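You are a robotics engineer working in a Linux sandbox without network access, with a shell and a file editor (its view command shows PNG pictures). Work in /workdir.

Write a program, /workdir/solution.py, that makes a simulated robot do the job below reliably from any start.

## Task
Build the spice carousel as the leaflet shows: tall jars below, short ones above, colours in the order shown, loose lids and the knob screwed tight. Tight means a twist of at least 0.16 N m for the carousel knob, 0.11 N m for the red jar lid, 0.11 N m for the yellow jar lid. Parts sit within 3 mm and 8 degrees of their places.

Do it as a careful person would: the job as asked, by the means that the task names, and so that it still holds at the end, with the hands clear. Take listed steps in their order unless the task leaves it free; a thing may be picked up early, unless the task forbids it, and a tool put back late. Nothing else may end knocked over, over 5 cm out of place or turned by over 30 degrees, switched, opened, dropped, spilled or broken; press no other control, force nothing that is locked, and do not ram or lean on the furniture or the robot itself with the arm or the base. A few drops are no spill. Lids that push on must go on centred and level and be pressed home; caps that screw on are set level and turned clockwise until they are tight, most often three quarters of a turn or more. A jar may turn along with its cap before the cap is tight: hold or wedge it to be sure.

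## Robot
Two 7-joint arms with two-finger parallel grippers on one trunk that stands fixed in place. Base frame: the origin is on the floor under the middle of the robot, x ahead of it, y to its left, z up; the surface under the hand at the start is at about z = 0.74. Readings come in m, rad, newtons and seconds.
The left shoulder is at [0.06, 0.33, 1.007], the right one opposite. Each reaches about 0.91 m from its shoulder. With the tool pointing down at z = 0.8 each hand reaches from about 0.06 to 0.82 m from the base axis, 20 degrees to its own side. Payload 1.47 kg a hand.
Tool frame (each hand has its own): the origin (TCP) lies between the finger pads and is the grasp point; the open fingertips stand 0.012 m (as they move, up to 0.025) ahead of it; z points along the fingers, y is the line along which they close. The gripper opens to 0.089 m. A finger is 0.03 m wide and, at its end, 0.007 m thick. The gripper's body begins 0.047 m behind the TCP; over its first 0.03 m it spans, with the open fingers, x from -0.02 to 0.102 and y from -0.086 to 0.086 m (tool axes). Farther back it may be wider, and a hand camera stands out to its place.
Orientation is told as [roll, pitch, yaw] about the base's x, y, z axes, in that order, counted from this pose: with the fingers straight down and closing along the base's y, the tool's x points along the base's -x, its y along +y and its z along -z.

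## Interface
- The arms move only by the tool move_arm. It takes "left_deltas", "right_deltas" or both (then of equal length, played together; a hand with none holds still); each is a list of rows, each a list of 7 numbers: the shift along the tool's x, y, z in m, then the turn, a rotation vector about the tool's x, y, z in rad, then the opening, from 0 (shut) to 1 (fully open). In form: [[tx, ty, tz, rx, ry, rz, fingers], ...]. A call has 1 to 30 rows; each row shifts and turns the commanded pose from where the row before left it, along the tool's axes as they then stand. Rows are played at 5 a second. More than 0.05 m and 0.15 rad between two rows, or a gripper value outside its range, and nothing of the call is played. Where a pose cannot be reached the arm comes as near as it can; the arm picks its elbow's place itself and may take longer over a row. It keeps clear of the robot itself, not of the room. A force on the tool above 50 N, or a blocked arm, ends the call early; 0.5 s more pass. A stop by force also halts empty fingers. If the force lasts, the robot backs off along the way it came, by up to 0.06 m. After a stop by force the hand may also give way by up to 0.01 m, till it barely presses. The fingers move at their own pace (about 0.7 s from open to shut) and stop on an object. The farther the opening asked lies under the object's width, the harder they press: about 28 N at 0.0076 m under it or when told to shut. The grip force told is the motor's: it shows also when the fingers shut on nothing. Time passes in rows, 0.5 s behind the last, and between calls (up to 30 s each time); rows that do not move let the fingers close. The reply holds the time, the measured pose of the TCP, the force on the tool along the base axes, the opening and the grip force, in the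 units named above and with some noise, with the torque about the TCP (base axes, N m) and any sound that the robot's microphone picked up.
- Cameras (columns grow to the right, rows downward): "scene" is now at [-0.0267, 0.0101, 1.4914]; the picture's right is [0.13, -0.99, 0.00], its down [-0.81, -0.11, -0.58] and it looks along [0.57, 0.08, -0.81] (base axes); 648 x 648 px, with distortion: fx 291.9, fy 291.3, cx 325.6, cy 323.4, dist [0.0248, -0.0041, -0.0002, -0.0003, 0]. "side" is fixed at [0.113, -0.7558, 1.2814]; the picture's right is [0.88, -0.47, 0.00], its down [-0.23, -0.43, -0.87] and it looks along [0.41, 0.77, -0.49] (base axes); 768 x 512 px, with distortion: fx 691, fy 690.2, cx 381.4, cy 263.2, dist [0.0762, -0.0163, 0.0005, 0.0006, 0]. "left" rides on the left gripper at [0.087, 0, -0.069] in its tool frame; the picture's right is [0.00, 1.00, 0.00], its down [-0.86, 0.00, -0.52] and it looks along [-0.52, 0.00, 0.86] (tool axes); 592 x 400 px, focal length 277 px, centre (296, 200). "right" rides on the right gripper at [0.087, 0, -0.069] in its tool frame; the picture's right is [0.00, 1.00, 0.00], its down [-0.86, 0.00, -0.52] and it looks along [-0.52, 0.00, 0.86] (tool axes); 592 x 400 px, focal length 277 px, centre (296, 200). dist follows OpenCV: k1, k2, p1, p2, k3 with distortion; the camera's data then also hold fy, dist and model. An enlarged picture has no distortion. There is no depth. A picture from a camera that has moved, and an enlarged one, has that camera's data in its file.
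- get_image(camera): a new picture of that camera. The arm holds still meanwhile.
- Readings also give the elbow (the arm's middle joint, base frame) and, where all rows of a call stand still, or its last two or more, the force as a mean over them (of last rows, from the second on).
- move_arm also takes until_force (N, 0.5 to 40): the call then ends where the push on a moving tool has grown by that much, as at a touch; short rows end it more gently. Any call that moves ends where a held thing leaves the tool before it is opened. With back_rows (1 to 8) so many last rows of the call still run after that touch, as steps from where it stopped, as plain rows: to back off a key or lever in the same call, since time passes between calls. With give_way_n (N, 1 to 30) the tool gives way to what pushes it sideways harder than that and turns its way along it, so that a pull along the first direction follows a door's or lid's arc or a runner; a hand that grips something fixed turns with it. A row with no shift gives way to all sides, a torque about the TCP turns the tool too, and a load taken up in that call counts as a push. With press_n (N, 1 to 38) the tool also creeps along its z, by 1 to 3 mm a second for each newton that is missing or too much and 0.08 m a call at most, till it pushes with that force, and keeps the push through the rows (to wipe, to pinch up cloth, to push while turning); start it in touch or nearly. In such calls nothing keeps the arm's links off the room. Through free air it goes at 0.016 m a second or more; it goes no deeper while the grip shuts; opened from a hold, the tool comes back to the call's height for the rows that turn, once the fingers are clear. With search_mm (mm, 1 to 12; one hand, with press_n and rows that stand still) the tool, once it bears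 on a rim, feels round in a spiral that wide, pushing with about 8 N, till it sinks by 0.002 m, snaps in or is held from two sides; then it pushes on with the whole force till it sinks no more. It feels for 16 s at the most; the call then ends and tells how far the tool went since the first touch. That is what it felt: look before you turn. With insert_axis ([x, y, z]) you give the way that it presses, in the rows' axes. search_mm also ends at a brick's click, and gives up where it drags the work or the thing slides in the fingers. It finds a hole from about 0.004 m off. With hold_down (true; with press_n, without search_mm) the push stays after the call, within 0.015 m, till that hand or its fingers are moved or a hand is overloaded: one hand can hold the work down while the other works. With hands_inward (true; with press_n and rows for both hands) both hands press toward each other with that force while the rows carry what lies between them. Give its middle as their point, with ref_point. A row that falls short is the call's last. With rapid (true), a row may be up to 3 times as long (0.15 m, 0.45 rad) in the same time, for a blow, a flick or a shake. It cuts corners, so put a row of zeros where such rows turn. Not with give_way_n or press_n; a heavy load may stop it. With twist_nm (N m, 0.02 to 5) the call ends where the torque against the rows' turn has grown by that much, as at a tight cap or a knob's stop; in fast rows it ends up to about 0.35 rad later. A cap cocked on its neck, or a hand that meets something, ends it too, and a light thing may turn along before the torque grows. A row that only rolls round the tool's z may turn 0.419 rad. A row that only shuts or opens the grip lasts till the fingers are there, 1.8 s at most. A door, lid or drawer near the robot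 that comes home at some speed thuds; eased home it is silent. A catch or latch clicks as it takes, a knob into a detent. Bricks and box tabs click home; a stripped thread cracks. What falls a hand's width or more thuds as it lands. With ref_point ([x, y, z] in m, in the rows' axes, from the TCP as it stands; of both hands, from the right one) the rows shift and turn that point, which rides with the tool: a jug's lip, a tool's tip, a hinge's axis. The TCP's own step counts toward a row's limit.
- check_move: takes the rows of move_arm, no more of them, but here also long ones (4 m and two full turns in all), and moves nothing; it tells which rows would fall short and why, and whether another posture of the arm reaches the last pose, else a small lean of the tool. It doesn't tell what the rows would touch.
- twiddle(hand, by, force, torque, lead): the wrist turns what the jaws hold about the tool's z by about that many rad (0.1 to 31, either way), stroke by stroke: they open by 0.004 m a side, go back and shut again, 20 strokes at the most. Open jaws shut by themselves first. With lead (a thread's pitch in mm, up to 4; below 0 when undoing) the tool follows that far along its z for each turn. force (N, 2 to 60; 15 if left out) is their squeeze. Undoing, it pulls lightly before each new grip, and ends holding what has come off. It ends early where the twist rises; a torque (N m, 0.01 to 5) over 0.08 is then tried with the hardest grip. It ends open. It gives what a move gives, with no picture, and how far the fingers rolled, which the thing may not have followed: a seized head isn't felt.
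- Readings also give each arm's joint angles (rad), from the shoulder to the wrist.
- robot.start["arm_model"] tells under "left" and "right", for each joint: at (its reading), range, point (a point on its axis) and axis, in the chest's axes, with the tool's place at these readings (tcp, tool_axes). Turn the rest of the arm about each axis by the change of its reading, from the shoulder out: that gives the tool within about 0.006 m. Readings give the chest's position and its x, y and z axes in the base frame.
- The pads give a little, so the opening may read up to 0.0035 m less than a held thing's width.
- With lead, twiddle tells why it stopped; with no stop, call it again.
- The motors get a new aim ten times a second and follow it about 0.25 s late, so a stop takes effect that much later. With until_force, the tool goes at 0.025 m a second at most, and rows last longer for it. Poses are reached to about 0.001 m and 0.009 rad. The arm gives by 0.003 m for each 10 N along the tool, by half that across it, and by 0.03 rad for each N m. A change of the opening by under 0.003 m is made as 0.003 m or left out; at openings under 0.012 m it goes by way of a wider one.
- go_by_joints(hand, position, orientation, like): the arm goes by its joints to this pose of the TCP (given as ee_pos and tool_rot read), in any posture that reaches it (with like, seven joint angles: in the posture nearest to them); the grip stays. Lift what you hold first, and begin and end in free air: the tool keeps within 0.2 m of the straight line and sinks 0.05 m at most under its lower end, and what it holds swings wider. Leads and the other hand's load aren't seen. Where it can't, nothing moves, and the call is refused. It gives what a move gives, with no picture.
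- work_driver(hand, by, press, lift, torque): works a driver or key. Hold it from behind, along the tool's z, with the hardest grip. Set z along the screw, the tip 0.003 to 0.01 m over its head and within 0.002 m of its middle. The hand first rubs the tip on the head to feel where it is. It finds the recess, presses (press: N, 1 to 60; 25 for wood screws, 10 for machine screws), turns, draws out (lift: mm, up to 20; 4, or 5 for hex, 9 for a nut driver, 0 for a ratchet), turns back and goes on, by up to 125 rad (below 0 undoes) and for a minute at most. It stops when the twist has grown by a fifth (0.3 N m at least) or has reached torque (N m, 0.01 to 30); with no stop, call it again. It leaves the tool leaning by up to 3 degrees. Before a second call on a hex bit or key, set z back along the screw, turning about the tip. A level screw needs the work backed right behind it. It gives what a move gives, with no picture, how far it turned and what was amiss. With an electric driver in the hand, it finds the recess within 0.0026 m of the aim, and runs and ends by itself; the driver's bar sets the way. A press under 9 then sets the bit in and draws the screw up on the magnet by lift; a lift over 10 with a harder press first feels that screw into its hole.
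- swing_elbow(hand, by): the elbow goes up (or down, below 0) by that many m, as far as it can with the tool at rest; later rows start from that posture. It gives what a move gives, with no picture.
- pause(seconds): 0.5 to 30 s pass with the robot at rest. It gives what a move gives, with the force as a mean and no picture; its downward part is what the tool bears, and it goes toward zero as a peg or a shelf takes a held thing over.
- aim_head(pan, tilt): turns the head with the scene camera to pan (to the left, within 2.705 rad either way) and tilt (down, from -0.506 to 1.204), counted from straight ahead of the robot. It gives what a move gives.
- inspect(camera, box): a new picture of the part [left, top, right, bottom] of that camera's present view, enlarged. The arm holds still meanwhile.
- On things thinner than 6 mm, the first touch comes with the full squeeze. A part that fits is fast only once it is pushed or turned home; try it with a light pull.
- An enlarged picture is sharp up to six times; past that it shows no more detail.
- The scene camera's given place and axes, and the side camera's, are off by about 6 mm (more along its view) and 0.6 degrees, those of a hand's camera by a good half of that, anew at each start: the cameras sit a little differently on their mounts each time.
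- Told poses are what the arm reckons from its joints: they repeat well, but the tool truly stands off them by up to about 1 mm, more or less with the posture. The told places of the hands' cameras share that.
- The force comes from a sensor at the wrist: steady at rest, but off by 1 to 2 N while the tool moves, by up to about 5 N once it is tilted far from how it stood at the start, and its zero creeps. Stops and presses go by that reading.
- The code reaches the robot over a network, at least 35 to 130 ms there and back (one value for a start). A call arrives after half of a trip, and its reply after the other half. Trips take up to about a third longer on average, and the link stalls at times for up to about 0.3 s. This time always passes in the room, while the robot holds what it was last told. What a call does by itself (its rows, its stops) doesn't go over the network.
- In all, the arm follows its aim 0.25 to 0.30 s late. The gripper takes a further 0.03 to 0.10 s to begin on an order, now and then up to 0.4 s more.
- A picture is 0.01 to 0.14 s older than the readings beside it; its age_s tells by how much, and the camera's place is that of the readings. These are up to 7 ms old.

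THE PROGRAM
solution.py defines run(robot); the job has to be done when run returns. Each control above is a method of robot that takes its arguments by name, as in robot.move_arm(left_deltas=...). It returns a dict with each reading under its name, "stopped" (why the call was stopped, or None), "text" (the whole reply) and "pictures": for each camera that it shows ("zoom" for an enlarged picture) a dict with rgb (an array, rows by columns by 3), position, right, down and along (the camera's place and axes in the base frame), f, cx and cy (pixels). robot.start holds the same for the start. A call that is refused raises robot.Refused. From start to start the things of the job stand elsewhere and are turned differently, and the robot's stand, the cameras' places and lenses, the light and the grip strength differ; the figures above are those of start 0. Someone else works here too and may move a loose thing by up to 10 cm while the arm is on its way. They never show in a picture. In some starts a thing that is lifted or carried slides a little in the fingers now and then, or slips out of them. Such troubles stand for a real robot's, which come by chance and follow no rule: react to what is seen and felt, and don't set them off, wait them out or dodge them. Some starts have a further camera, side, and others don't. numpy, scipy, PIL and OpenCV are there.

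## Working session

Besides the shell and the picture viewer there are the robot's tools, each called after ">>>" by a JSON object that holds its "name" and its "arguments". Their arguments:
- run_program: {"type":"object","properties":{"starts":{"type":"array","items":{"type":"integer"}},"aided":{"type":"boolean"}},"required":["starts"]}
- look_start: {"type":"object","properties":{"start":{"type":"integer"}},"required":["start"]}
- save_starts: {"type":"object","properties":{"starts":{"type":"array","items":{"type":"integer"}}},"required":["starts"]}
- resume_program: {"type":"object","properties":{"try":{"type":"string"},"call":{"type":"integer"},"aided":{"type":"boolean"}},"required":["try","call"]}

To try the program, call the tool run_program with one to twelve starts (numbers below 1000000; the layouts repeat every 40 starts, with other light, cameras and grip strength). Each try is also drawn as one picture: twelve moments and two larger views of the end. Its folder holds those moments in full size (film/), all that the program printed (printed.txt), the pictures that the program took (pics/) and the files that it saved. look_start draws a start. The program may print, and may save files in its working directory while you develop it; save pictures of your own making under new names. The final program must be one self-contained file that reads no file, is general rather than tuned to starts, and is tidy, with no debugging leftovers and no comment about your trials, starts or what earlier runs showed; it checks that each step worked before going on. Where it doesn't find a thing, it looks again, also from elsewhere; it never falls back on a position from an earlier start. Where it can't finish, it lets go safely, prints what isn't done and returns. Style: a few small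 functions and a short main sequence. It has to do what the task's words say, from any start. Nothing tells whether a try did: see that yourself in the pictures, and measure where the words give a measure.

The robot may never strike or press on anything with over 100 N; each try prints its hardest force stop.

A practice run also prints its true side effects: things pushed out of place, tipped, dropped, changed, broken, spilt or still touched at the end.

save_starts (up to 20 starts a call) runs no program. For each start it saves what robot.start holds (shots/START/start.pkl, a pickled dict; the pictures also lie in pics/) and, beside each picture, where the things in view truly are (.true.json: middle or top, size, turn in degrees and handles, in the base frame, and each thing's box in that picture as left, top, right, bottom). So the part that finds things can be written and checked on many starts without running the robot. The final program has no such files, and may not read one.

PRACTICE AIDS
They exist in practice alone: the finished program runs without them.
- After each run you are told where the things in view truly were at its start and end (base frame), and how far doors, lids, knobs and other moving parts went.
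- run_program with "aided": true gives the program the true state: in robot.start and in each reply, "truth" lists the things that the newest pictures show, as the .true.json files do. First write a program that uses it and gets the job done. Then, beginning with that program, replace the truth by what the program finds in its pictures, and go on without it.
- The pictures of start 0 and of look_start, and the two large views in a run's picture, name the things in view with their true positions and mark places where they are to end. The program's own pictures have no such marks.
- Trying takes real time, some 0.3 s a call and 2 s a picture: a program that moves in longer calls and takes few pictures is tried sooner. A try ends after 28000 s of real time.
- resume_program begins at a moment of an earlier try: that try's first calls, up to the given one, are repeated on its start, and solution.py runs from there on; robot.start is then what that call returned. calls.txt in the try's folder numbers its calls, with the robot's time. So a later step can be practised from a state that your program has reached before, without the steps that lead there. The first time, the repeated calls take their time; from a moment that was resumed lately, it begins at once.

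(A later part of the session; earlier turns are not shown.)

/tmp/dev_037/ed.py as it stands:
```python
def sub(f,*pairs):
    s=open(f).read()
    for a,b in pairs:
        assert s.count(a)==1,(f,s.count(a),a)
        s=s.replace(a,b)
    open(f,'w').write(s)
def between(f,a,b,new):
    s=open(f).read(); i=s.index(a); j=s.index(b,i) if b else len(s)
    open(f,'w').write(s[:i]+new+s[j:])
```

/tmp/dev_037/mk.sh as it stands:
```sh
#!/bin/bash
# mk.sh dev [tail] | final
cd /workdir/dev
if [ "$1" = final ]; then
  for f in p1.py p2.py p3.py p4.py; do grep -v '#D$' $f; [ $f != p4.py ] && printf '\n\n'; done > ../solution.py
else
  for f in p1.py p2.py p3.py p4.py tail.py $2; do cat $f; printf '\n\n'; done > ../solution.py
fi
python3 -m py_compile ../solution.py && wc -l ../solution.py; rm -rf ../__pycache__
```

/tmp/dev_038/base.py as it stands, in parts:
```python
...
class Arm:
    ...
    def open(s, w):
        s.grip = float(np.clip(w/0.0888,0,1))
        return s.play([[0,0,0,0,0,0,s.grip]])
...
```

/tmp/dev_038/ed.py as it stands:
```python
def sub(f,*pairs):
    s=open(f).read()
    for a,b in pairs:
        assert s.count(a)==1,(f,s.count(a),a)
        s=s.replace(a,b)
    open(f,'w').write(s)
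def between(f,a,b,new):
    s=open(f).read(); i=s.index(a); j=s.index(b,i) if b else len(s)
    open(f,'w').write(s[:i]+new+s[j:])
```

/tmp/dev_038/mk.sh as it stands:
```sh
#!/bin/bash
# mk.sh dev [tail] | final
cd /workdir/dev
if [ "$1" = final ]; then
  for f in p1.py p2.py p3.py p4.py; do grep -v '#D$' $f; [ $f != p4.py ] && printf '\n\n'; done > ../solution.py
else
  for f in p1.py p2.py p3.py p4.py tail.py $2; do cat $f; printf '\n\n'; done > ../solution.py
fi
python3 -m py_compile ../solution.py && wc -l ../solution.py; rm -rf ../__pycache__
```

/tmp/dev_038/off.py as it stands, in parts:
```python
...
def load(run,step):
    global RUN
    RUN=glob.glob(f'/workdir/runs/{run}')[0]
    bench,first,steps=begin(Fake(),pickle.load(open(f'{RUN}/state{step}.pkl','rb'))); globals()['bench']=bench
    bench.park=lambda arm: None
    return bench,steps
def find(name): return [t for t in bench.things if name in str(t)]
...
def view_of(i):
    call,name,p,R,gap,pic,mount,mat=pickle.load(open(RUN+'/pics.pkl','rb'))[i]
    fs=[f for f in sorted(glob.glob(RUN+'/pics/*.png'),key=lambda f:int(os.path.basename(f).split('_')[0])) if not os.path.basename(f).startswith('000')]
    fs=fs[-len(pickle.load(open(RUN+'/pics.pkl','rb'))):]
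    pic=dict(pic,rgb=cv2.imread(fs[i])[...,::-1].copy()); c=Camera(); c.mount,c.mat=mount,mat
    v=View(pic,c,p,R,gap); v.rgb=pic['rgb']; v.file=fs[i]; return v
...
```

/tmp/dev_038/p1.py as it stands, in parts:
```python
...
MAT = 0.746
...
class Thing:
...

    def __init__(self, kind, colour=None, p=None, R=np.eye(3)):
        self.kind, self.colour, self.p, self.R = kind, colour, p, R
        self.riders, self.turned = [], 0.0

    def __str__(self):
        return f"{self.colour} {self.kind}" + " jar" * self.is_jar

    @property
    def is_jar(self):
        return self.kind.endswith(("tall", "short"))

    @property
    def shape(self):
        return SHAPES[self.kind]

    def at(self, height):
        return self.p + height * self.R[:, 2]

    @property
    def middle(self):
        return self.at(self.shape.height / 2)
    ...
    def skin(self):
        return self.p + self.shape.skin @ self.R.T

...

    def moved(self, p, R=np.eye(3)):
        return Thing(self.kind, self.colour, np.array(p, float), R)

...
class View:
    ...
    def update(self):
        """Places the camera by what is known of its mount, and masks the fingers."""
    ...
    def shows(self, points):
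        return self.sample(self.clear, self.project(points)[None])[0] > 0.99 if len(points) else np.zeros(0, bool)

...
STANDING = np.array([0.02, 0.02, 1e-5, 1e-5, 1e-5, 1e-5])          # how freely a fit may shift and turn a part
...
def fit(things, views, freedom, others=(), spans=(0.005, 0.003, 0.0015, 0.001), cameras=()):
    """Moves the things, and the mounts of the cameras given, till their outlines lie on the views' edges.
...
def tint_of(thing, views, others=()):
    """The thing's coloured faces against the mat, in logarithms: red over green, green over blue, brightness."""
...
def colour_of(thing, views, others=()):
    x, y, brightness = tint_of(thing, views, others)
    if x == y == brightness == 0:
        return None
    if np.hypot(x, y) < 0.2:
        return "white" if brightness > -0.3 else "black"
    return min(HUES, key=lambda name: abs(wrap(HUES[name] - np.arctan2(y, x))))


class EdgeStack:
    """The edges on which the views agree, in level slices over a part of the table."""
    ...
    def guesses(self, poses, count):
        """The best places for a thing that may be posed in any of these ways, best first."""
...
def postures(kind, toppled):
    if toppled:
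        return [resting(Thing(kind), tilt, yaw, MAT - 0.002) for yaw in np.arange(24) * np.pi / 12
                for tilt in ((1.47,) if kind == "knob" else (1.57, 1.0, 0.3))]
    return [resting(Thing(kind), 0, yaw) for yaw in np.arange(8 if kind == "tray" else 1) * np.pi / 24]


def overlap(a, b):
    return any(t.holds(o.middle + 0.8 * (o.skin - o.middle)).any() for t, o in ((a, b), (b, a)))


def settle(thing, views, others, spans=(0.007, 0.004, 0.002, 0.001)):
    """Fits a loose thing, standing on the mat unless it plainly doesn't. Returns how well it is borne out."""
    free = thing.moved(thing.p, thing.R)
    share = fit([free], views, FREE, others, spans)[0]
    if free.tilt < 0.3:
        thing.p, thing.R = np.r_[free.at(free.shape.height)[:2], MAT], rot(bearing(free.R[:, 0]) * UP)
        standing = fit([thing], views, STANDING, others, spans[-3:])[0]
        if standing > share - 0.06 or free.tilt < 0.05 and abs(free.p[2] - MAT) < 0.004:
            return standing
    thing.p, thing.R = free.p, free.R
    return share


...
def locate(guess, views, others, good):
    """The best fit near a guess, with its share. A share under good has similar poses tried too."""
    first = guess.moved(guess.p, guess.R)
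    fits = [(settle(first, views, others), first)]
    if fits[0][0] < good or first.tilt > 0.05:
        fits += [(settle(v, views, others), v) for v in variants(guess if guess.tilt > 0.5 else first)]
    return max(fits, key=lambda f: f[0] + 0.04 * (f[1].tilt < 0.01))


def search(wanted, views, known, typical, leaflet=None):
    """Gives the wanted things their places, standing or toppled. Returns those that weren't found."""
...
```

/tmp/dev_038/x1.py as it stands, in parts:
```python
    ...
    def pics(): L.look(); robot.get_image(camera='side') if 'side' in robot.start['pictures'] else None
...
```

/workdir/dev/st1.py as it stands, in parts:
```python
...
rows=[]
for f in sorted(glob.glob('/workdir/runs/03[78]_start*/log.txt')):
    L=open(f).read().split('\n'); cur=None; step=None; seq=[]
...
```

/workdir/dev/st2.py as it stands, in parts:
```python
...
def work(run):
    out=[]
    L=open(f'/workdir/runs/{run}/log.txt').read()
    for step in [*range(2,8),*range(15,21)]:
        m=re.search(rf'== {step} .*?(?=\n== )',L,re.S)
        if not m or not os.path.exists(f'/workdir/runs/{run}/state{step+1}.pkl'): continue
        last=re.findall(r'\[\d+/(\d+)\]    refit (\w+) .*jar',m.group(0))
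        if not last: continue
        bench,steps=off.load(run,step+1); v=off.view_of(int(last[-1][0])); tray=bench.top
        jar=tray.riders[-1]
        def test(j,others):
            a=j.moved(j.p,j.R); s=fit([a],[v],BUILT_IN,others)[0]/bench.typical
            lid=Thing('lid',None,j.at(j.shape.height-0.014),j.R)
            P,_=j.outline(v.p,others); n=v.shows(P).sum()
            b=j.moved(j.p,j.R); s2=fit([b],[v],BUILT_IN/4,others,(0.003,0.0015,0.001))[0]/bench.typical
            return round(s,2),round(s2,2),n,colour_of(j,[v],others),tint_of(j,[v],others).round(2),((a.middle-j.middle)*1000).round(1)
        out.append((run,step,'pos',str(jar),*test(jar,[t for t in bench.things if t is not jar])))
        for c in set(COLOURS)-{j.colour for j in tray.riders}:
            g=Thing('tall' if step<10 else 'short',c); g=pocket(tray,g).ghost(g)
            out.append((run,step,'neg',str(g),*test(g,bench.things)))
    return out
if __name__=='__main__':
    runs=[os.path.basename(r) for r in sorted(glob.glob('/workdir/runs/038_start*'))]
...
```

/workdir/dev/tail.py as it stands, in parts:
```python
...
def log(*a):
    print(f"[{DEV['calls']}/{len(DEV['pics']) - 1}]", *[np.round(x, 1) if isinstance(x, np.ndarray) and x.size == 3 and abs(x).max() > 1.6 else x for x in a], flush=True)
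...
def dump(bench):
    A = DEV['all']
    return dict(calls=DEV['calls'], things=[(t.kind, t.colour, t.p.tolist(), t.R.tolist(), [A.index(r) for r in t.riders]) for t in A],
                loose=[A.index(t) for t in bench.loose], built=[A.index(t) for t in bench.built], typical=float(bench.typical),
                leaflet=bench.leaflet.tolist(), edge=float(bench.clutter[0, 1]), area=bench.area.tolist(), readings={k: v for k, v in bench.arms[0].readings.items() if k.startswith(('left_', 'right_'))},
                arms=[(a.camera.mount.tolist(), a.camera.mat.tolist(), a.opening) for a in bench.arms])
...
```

```bash
cd /workdir; grep -A3 "white short jar \[" runs/038_start21/log.txt | cut -c1-200 | tail -12; grep -B1 -A12 "Trouble" runs/038_start37/log.txt | grep -v "refit\|riders\|stops so\|costs" | cut -c1-170 | head -60
```

```text
[642/96] take white short jar [ 0.3902 -0.3879  0.773 ] right hold 0 head -0.26 0.41 cost 0.0 0.01
Trouble: the right arm falls short
[668/97] resurvey
[692/109]    refit wood tray 0.74 [0.7 0.1] -0.5 [0.6402 0.0071 0.872 ] [-0.001  0.002] 0.977
--
[791/139] take white short jar [ 0.4099 -0.393   0.773 ] right hold 0 head 0.0 0.99 cost 0.0 0.02
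[808/141]    in hand 1.01 [-0.2  0.3 -0.3] 0.042
[808/141]    refit wood tray 1.01 [0.2 0.3] -0.2 [0.6402 0.0074 0.872 ] [-0.026 -0.032] 0.999
[813/141]    lowered False [-0.6378  0.2547 -0.9595] [-0.5  0.3  0.8]
   ! 74 left ['heard: thud']
Trouble: the left arm was stopped: stopped in row 10 (left hand): the held thing left the tool; the commanded pose is now the measured one
[79/19] resurvey
[103/31]    confirm wood tray 0.45 [  -0.7    1.5 -169.3] 0.0 wood
[108/32] take wood tray [0.7073 0.1203 0.761 ] left hold 0 head -0.99 -1.05 cost 0.02 0.46
[125/34]    in hand 0.81 [ 0.7 -0.6 -3.2] 0.0232
[130/34]    lowered True [  0.2   0.1 141.8] [ 0.3  0.4 -1.2]
[131/34]    lowered False [-0.1112  0.1831 -0.9628] [-2.1  1.8  3.7]
== 2 tall jars call 135 clock 224.3 real 225
--
[161/38] take red open tall jar [0.5492 0.2174 0.787 ] left hold 0 head -0.26 -0.65 cost 0.0 0.04
Trouble: the left arm was stopped: stopped in row 2 (left hand): the held thing left the tool; the commanded pose is now the measured one
[178/39] resurvey
[202/51]    confirm red open tall jar 0.96 [  1.8  -0.3 -30.7] 0.0 red
[202/51] take red open tall jar [0.5514 0.2159 0.787 ] left hold 1 head -0.26 -0.39 cost 0.0 0.02
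[218/53]    in hand 1.12 [-0.   0.2 -0.6] 0.0415
[223/53]    lowered False [ 0.3059 -0.0807 -0.5449] [0.6 0.2 0.6]
== 4 tall jars call 227 clock 366.5 real 361
--
[302/63] take white tall jar [0.4709 0.2428 0.788 ] left hold 4 head -0.0 -4.34 cost 0.0 0.77
Trouble: the left arm was stopped: stopped in row 8 (left hand): the held thing left the tool; the commanded pose is now the measured one
[323/64] resurvey
[347/76]    confirm white tall jar 0.16 [ -8.1   2.1 -30.4] 0.0 white
[347/76] turn 1.332 by yellow open tall jar left 0
[361/78] turn 0.677 by red open tall jar left 2
--
[395/82] take white tall jar [0.5299 0.1361 0.7675] left hold 6 head -1.45 -0.36 cost 0.04 0.14
Trouble: the left arm was stopped: stopped in row 2 (left hand): the held thing left the tool; the commanded pose is now the measured one
[422/85] resurvey
[446/97]    confirm white tall jar 1.07 [  5.9  -9.7 -35.3] 1.572 white
[446/97] take white tall jar [0.5371 0.1255 0.7675] left hold 6 head -1.46 -0.35 cost 0.04 0.14
[472/101]    in hand 1.09 [ 0.9 -0.2 -3. ] 0.0425
[475/101]    lowered False [ 0.4 -0.2 -3.2] [0.3 1.1 0.2]
== 8 yellow lid of the tall jar call 479 clock 762.6 real 686
--
[879/146] take blue short jar [ 0.4935 -0.4482  0.773 ] right hold 0 head -0.26 0.41 cost 0.0 0.04
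Trouble: the right arm was stopped: stopped in row 8 (right hand): the held thing left the tool; the commanded pose is now the measured one
[899/147] resurvey
[923/159]    confirm blue short jar 0.2 [-0.  -3.  -2.4] 0.034 white
[923/159] take green short jar [ 0.517  -0.1974  0.773 ] right hold 0 head 0.26 0.4 cost 0.0 0.02
[937/161]    in hand 0.96 [0.6 1.2 0.8] 0.0418
[942/161]    lowered False [-0.3945 -0.0915 -0.6514] [ 0.4 -0.4  1.2]
== 18 short jars call 946 clock 1439.8 real 1286
```

```bash
cd /workdir/dev; cat > e16.py <<'EOF'
from ed import *
sub('p1.py',
('''    def moved(self, p, R=np.eye(3)):
''','''    @property
    def is_down(self):
        return self.skin[:, 2].min() < MAT + 0.015

    def moved(self, p, R=np.eye(3)):
'''),
('''    if free.tilt < 0.3:
''','''    if free.tilt < 0.3 and free.is_down:
'''),
('''    if fits[0][0] < good or first.tilt > 0.05:
''','''    if guess.is_down and (fits[0][0] < good or first.tilt > 0.05):
'''))
EOF
python3 e16.py; cat > t1.py <<'EOF'
from off import *
import off
bench,steps=off.load('038_start21',16)
j=off.find('white short')[0]; print(j.p,bench.typical)
others=[t for t in bench.things if t is not j]
for hi in (110,122):
    views=[off.view_of(i) for i in range(98,hi)]
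    print('seen in',[int(v.shows(j.skin).mean()*100) for v in views])
    print('share',fit([j.moved(j.p,j.R)],views,STANDING,others)[0]/bench.typical,colour_of(j,views,others),tint_of(j,views,others))
    st=EdgeStack(views); n=0
    for g in st.guesses(postures('short',False),300):
        if any(overlap(g,t) for t in others): continue
        print(g.p.round(3),round(g.score,3),colour_of(g,views,others),tint_of(g,views,others).round(2)); n+=1
        if n>7: break
EOF
python3 t1.py
```

```text
[ 0.4099 -0.393   0.746 ] 0.7474504913214042
seen in [0, 100, 0, 84, 0, 0, 0, 100, 0, 100, 0, 17]
share 0.9064571243414156 white [-0.033  -0.046   0.5962]
[ 0.41  -0.392  0.746] 0.794 white [-0.03 -0.04  0.59]
[ 0.378 -0.262  0.746] 0.552 white [-0.04 -0.09 -0.29]
[ 0.795 -0.362  0.746] 0.332 wood [ 0.19  0.18 -0.58]
[0.575 0.69  0.746] 0.31 red [ 0.77  0.05 -0.23]
[0.672 0.62  0.746] 0.3 wood [ 0.32  0.38 -0.82]
[ 0.798 -0.348  0.746] 0.285 black [ 0.08  0.06 -0.48]
[ 0.77  -0.35   0.746] 0.274 white [-0.03 -0.03 -0.09]
[ 0.995 -0.352  0.746] 0.261 white [-0.03 -0.05  0.46]
seen in [0, 100, 0, 84, 0, 0, 0, 100, 0, 100, 0, 17, 0, 100, 0, 68, 0, 0, 0, 100, 0, 100, 0, 100]
share 0.8842024761166474 white [-0.0247 -0.0336  0.4168]
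[ 0.41  -0.392  0.746] 0.837 white [-0.02 -0.03  0.41]
[ 0.378 -0.262  0.746] 0.579 white [-0.04 -0.09 -0.29]
[0.672 0.618 0.746] 0.335 wood [ 0.25  0.26 -0.8 ]
[ 0.792 -0.365  0.746] 0.335 wood [ 0.21  0.22 -0.63]
[0.575 0.69  0.746] 0.329 red [ 0.7   0.04 -0.2 ]
[ 0.782 -0.337  0.746] 0.289 white [-0.01 -0.01  0.12]
[ 0.785 -0.052  0.746] 0.276 white [ 0.08  0.01 -0.14]
[ 0.995 -0.352  0.746] 0.252 white [-0.03 -0.04  0.27]
```

```bash
cd /workdir/dev; cat > st3.py <<'EOF'
from off import *
import off, re
from multiprocessing import Pool
def work(run):
    out=[]
    L=open(f'/workdir/runs/{run}/log.txt').read()
    bench,steps=off.load(run,0); views=[off.view_of(i) for i in range(14)]
    ms={}
    for v,i in zip(views,range(14)):
        name=pickle.load(open(off.RUN+'/pics.pkl','rb'))[i][1]; v.camera=bench.arms[name=='right'].camera; v.update()
    for t in bench.things: out.append((run,'survey',t.kind,t.colour,tint_of(t,views,[o for o in bench.things if o is not t])))
    for step in range(0,26):
        m=re.search(rf'== {step} .*?(?=\n== )',L,re.S)
        if not m or 'resurvey' in m.group(0) or 'aside' in m.group(0): continue
        k=re.search(r'take (\w+) (.*?) \[',m.group(0)); h=re.search(r'\[\d+/(\d+)\]    in hand',m.group(0))
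        if not k or not h or 'jar' not in k.group(2): continue
        bench,steps=off.load(run,step); t=off.find(k.group(1)+' '+k.group(2))[0]; v=off.view_of(int(h.group(1))-1)
        out.append((run,'close',t.kind,t.colour,tint_of(t,[v],[o for o in bench.things if o is not t])))
    return out
if __name__=='__main__':
    runs=[os.path.basename(r) for r in sorted(glob.glob('/workdir/runs/03[78]_start*'))]
    R=sum(Pool(2).map(work,runs),[]); pickle.dump(R,open('/tmp/st3.pkl','wb'))
    for tag in ('survey','close'):
        for key in sorted({(r[3],r[2] if r[3] in('wood',) or r[2] in('ring','sleeve','lid') else 'jar') for r in R if r[1]==tag}):
            T=np.array([r[4] for r in R if r[1]==tag and r[3]==key[0] and (r[2]==key[1] or key[1]=='jar' and r[2][-4:] in('tall','hort')) and abs(r[4]).max()>0])
            q=lambda x:np.percentile(x,[0,5,50,95,100]).round(2)
            print(tag,key,len(T),'sat',q(np.hypot(T[:,0],T[:,1])),'hue',q(np.arctan2(T[:,1],T[:,0])) if key[0] not in('white','black') else '','br',q(T[:,2]))
EOF
python3 st3.py
```

```text
survey ('black', 'jar') 48 sat [0.   0.   0.04 0.09 0.09] hue  br [-1.03 -1.01 -0.84 -0.65 -0.53]
survey ('blue', 'jar') 48 sat [0.55 0.62 0.77 0.86 0.87] hue [-2.17 -2.16 -2.11 -2.02 -1.98] br [-0.54 -0.46 -0.29 -0.11 -0.  ]
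survey ('green', 'jar') 48 sat [0.75 0.78 0.91 1.03 1.05] hue [2.27 2.31 2.37 2.43 2.46] br [-0.83 -0.67 -0.48 -0.28 -0.15]
survey ('red', 'jar') 48 sat [0.45 0.72 0.93 1.15 1.21] hue [0.05 0.09 0.14 0.2  0.21] br [-1.16 -1.07 -0.92 -0.74 -0.32]
survey ('red', 'lid') 48 sat [0.72 0.82 1.09 1.27 1.34] hue [-0.05 -0.01  0.1   0.17  0.2 ] br [-0.75 -0.68 -0.45 -0.23 -0.13]
survey ('white', 'jar') 48 sat [0.01 0.01 0.04 0.08 0.1 ] hue  br [0.14 0.18 0.47 0.68 0.73]
survey ('white', 'ring') 24 sat [0.02 0.02 0.04 0.09 0.12] hue  br [0.52 0.55 0.63 0.71 0.74]
survey ('white', 'sleeve') 24 sat [0.   0.01 0.04 0.11 0.13] hue  br [0.06 0.07 0.24 0.43 0.46]
survey ('wood', 'foot') 24 sat [0.29 0.3  0.33 0.39 0.4 ] hue [0.49 0.52 0.61 0.66 0.67] br [-0.53 -0.52 -0.45 -0.39 -0.38]
survey ('wood', 'knob') 24 sat [0.24 0.27 0.35 0.4  0.42] hue [0.5  0.59 0.68 0.76 0.77] br [-0.92 -0.89 -0.82 -0.64 -0.61]
survey ('wood', 'tray') 48 sat [0.42 0.43 0.48 0.53 0.58] hue [0.94 0.96 1.   1.05 1.07] br [-0.61 -0.46 -0.34 -0.29 -0.22]
survey ('yellow', 'jar') 48 sat [1.13 1.23 1.44 1.81 1.83] hue [1.36 1.38 1.43 1.47 1.47] br [-0.91 -0.79 -0.53 -0.14  0.05]
survey ('yellow', 'lid') 24 sat [0.99 1.13 1.45 1.94 2.24] hue [1.42 1.42 1.45 1.48 1.48] br [-0.43 -0.28 -0.11  0.08  0.1 ]
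close ('black', 'jar') 43 sat [0.02 0.02 0.08 0.18 0.2 ] hue  br [-1.53 -1.46 -1.19 -0.72 -0.67]
close ('blue', 'jar') 41 sat [0.58 0.62 0.75 0.85 0.89] hue [-2.21 -2.2  -2.13 -2.09 -2.06] br [-1.09 -0.74 -0.58 -0.29 -0.09]
close ('green', 'jar') 45 sat [0.78 0.83 1.07 1.15 1.21] hue [2.23 2.24 2.35 2.45 2.49] br [-1.13 -0.95 -0.73 -0.44 -0.36]
close ('red', 'jar') 1 sat [1.29 1.29 1.29 1.29 1.29] hue [0.18 0.18 0.18 0.18 0.18] br [-1.18 -1.18 -1.18 -1.18 -1.18]
close ('white', 'jar') 44 sat [0.01 0.02 0.06 0.12 0.17] hue  br [0.   0.01 0.27 0.52 0.62]
close ('yellow', 'jar') 21 sat [1.39 1.52 1.86 2.06 2.08] hue [1.41 1.41 1.44 1.46 1.46] br [-0.72 -0.65 -0.52 -0.33 -0.12]
```

```bash
cd /workdir/dev; cat > e17.py <<'EOF'
from ed import *
sub('p1.py',
('''    if np.hypot(x, y) < 0.2:
        return "white" if brightness > -0.3 else "black"
''','''    if thing.kind == "knob" and np.hypot(x, y) < 0.6 and brightness < -0.3:
        return "wood"
    if np.hypot(x, y) < 0.23:
        return "white" if brightness > -0.15 else "black"
'''))
EOF
python3 e17.py; ./mk.sh dev
```

```text
1800 ../solution.py
```

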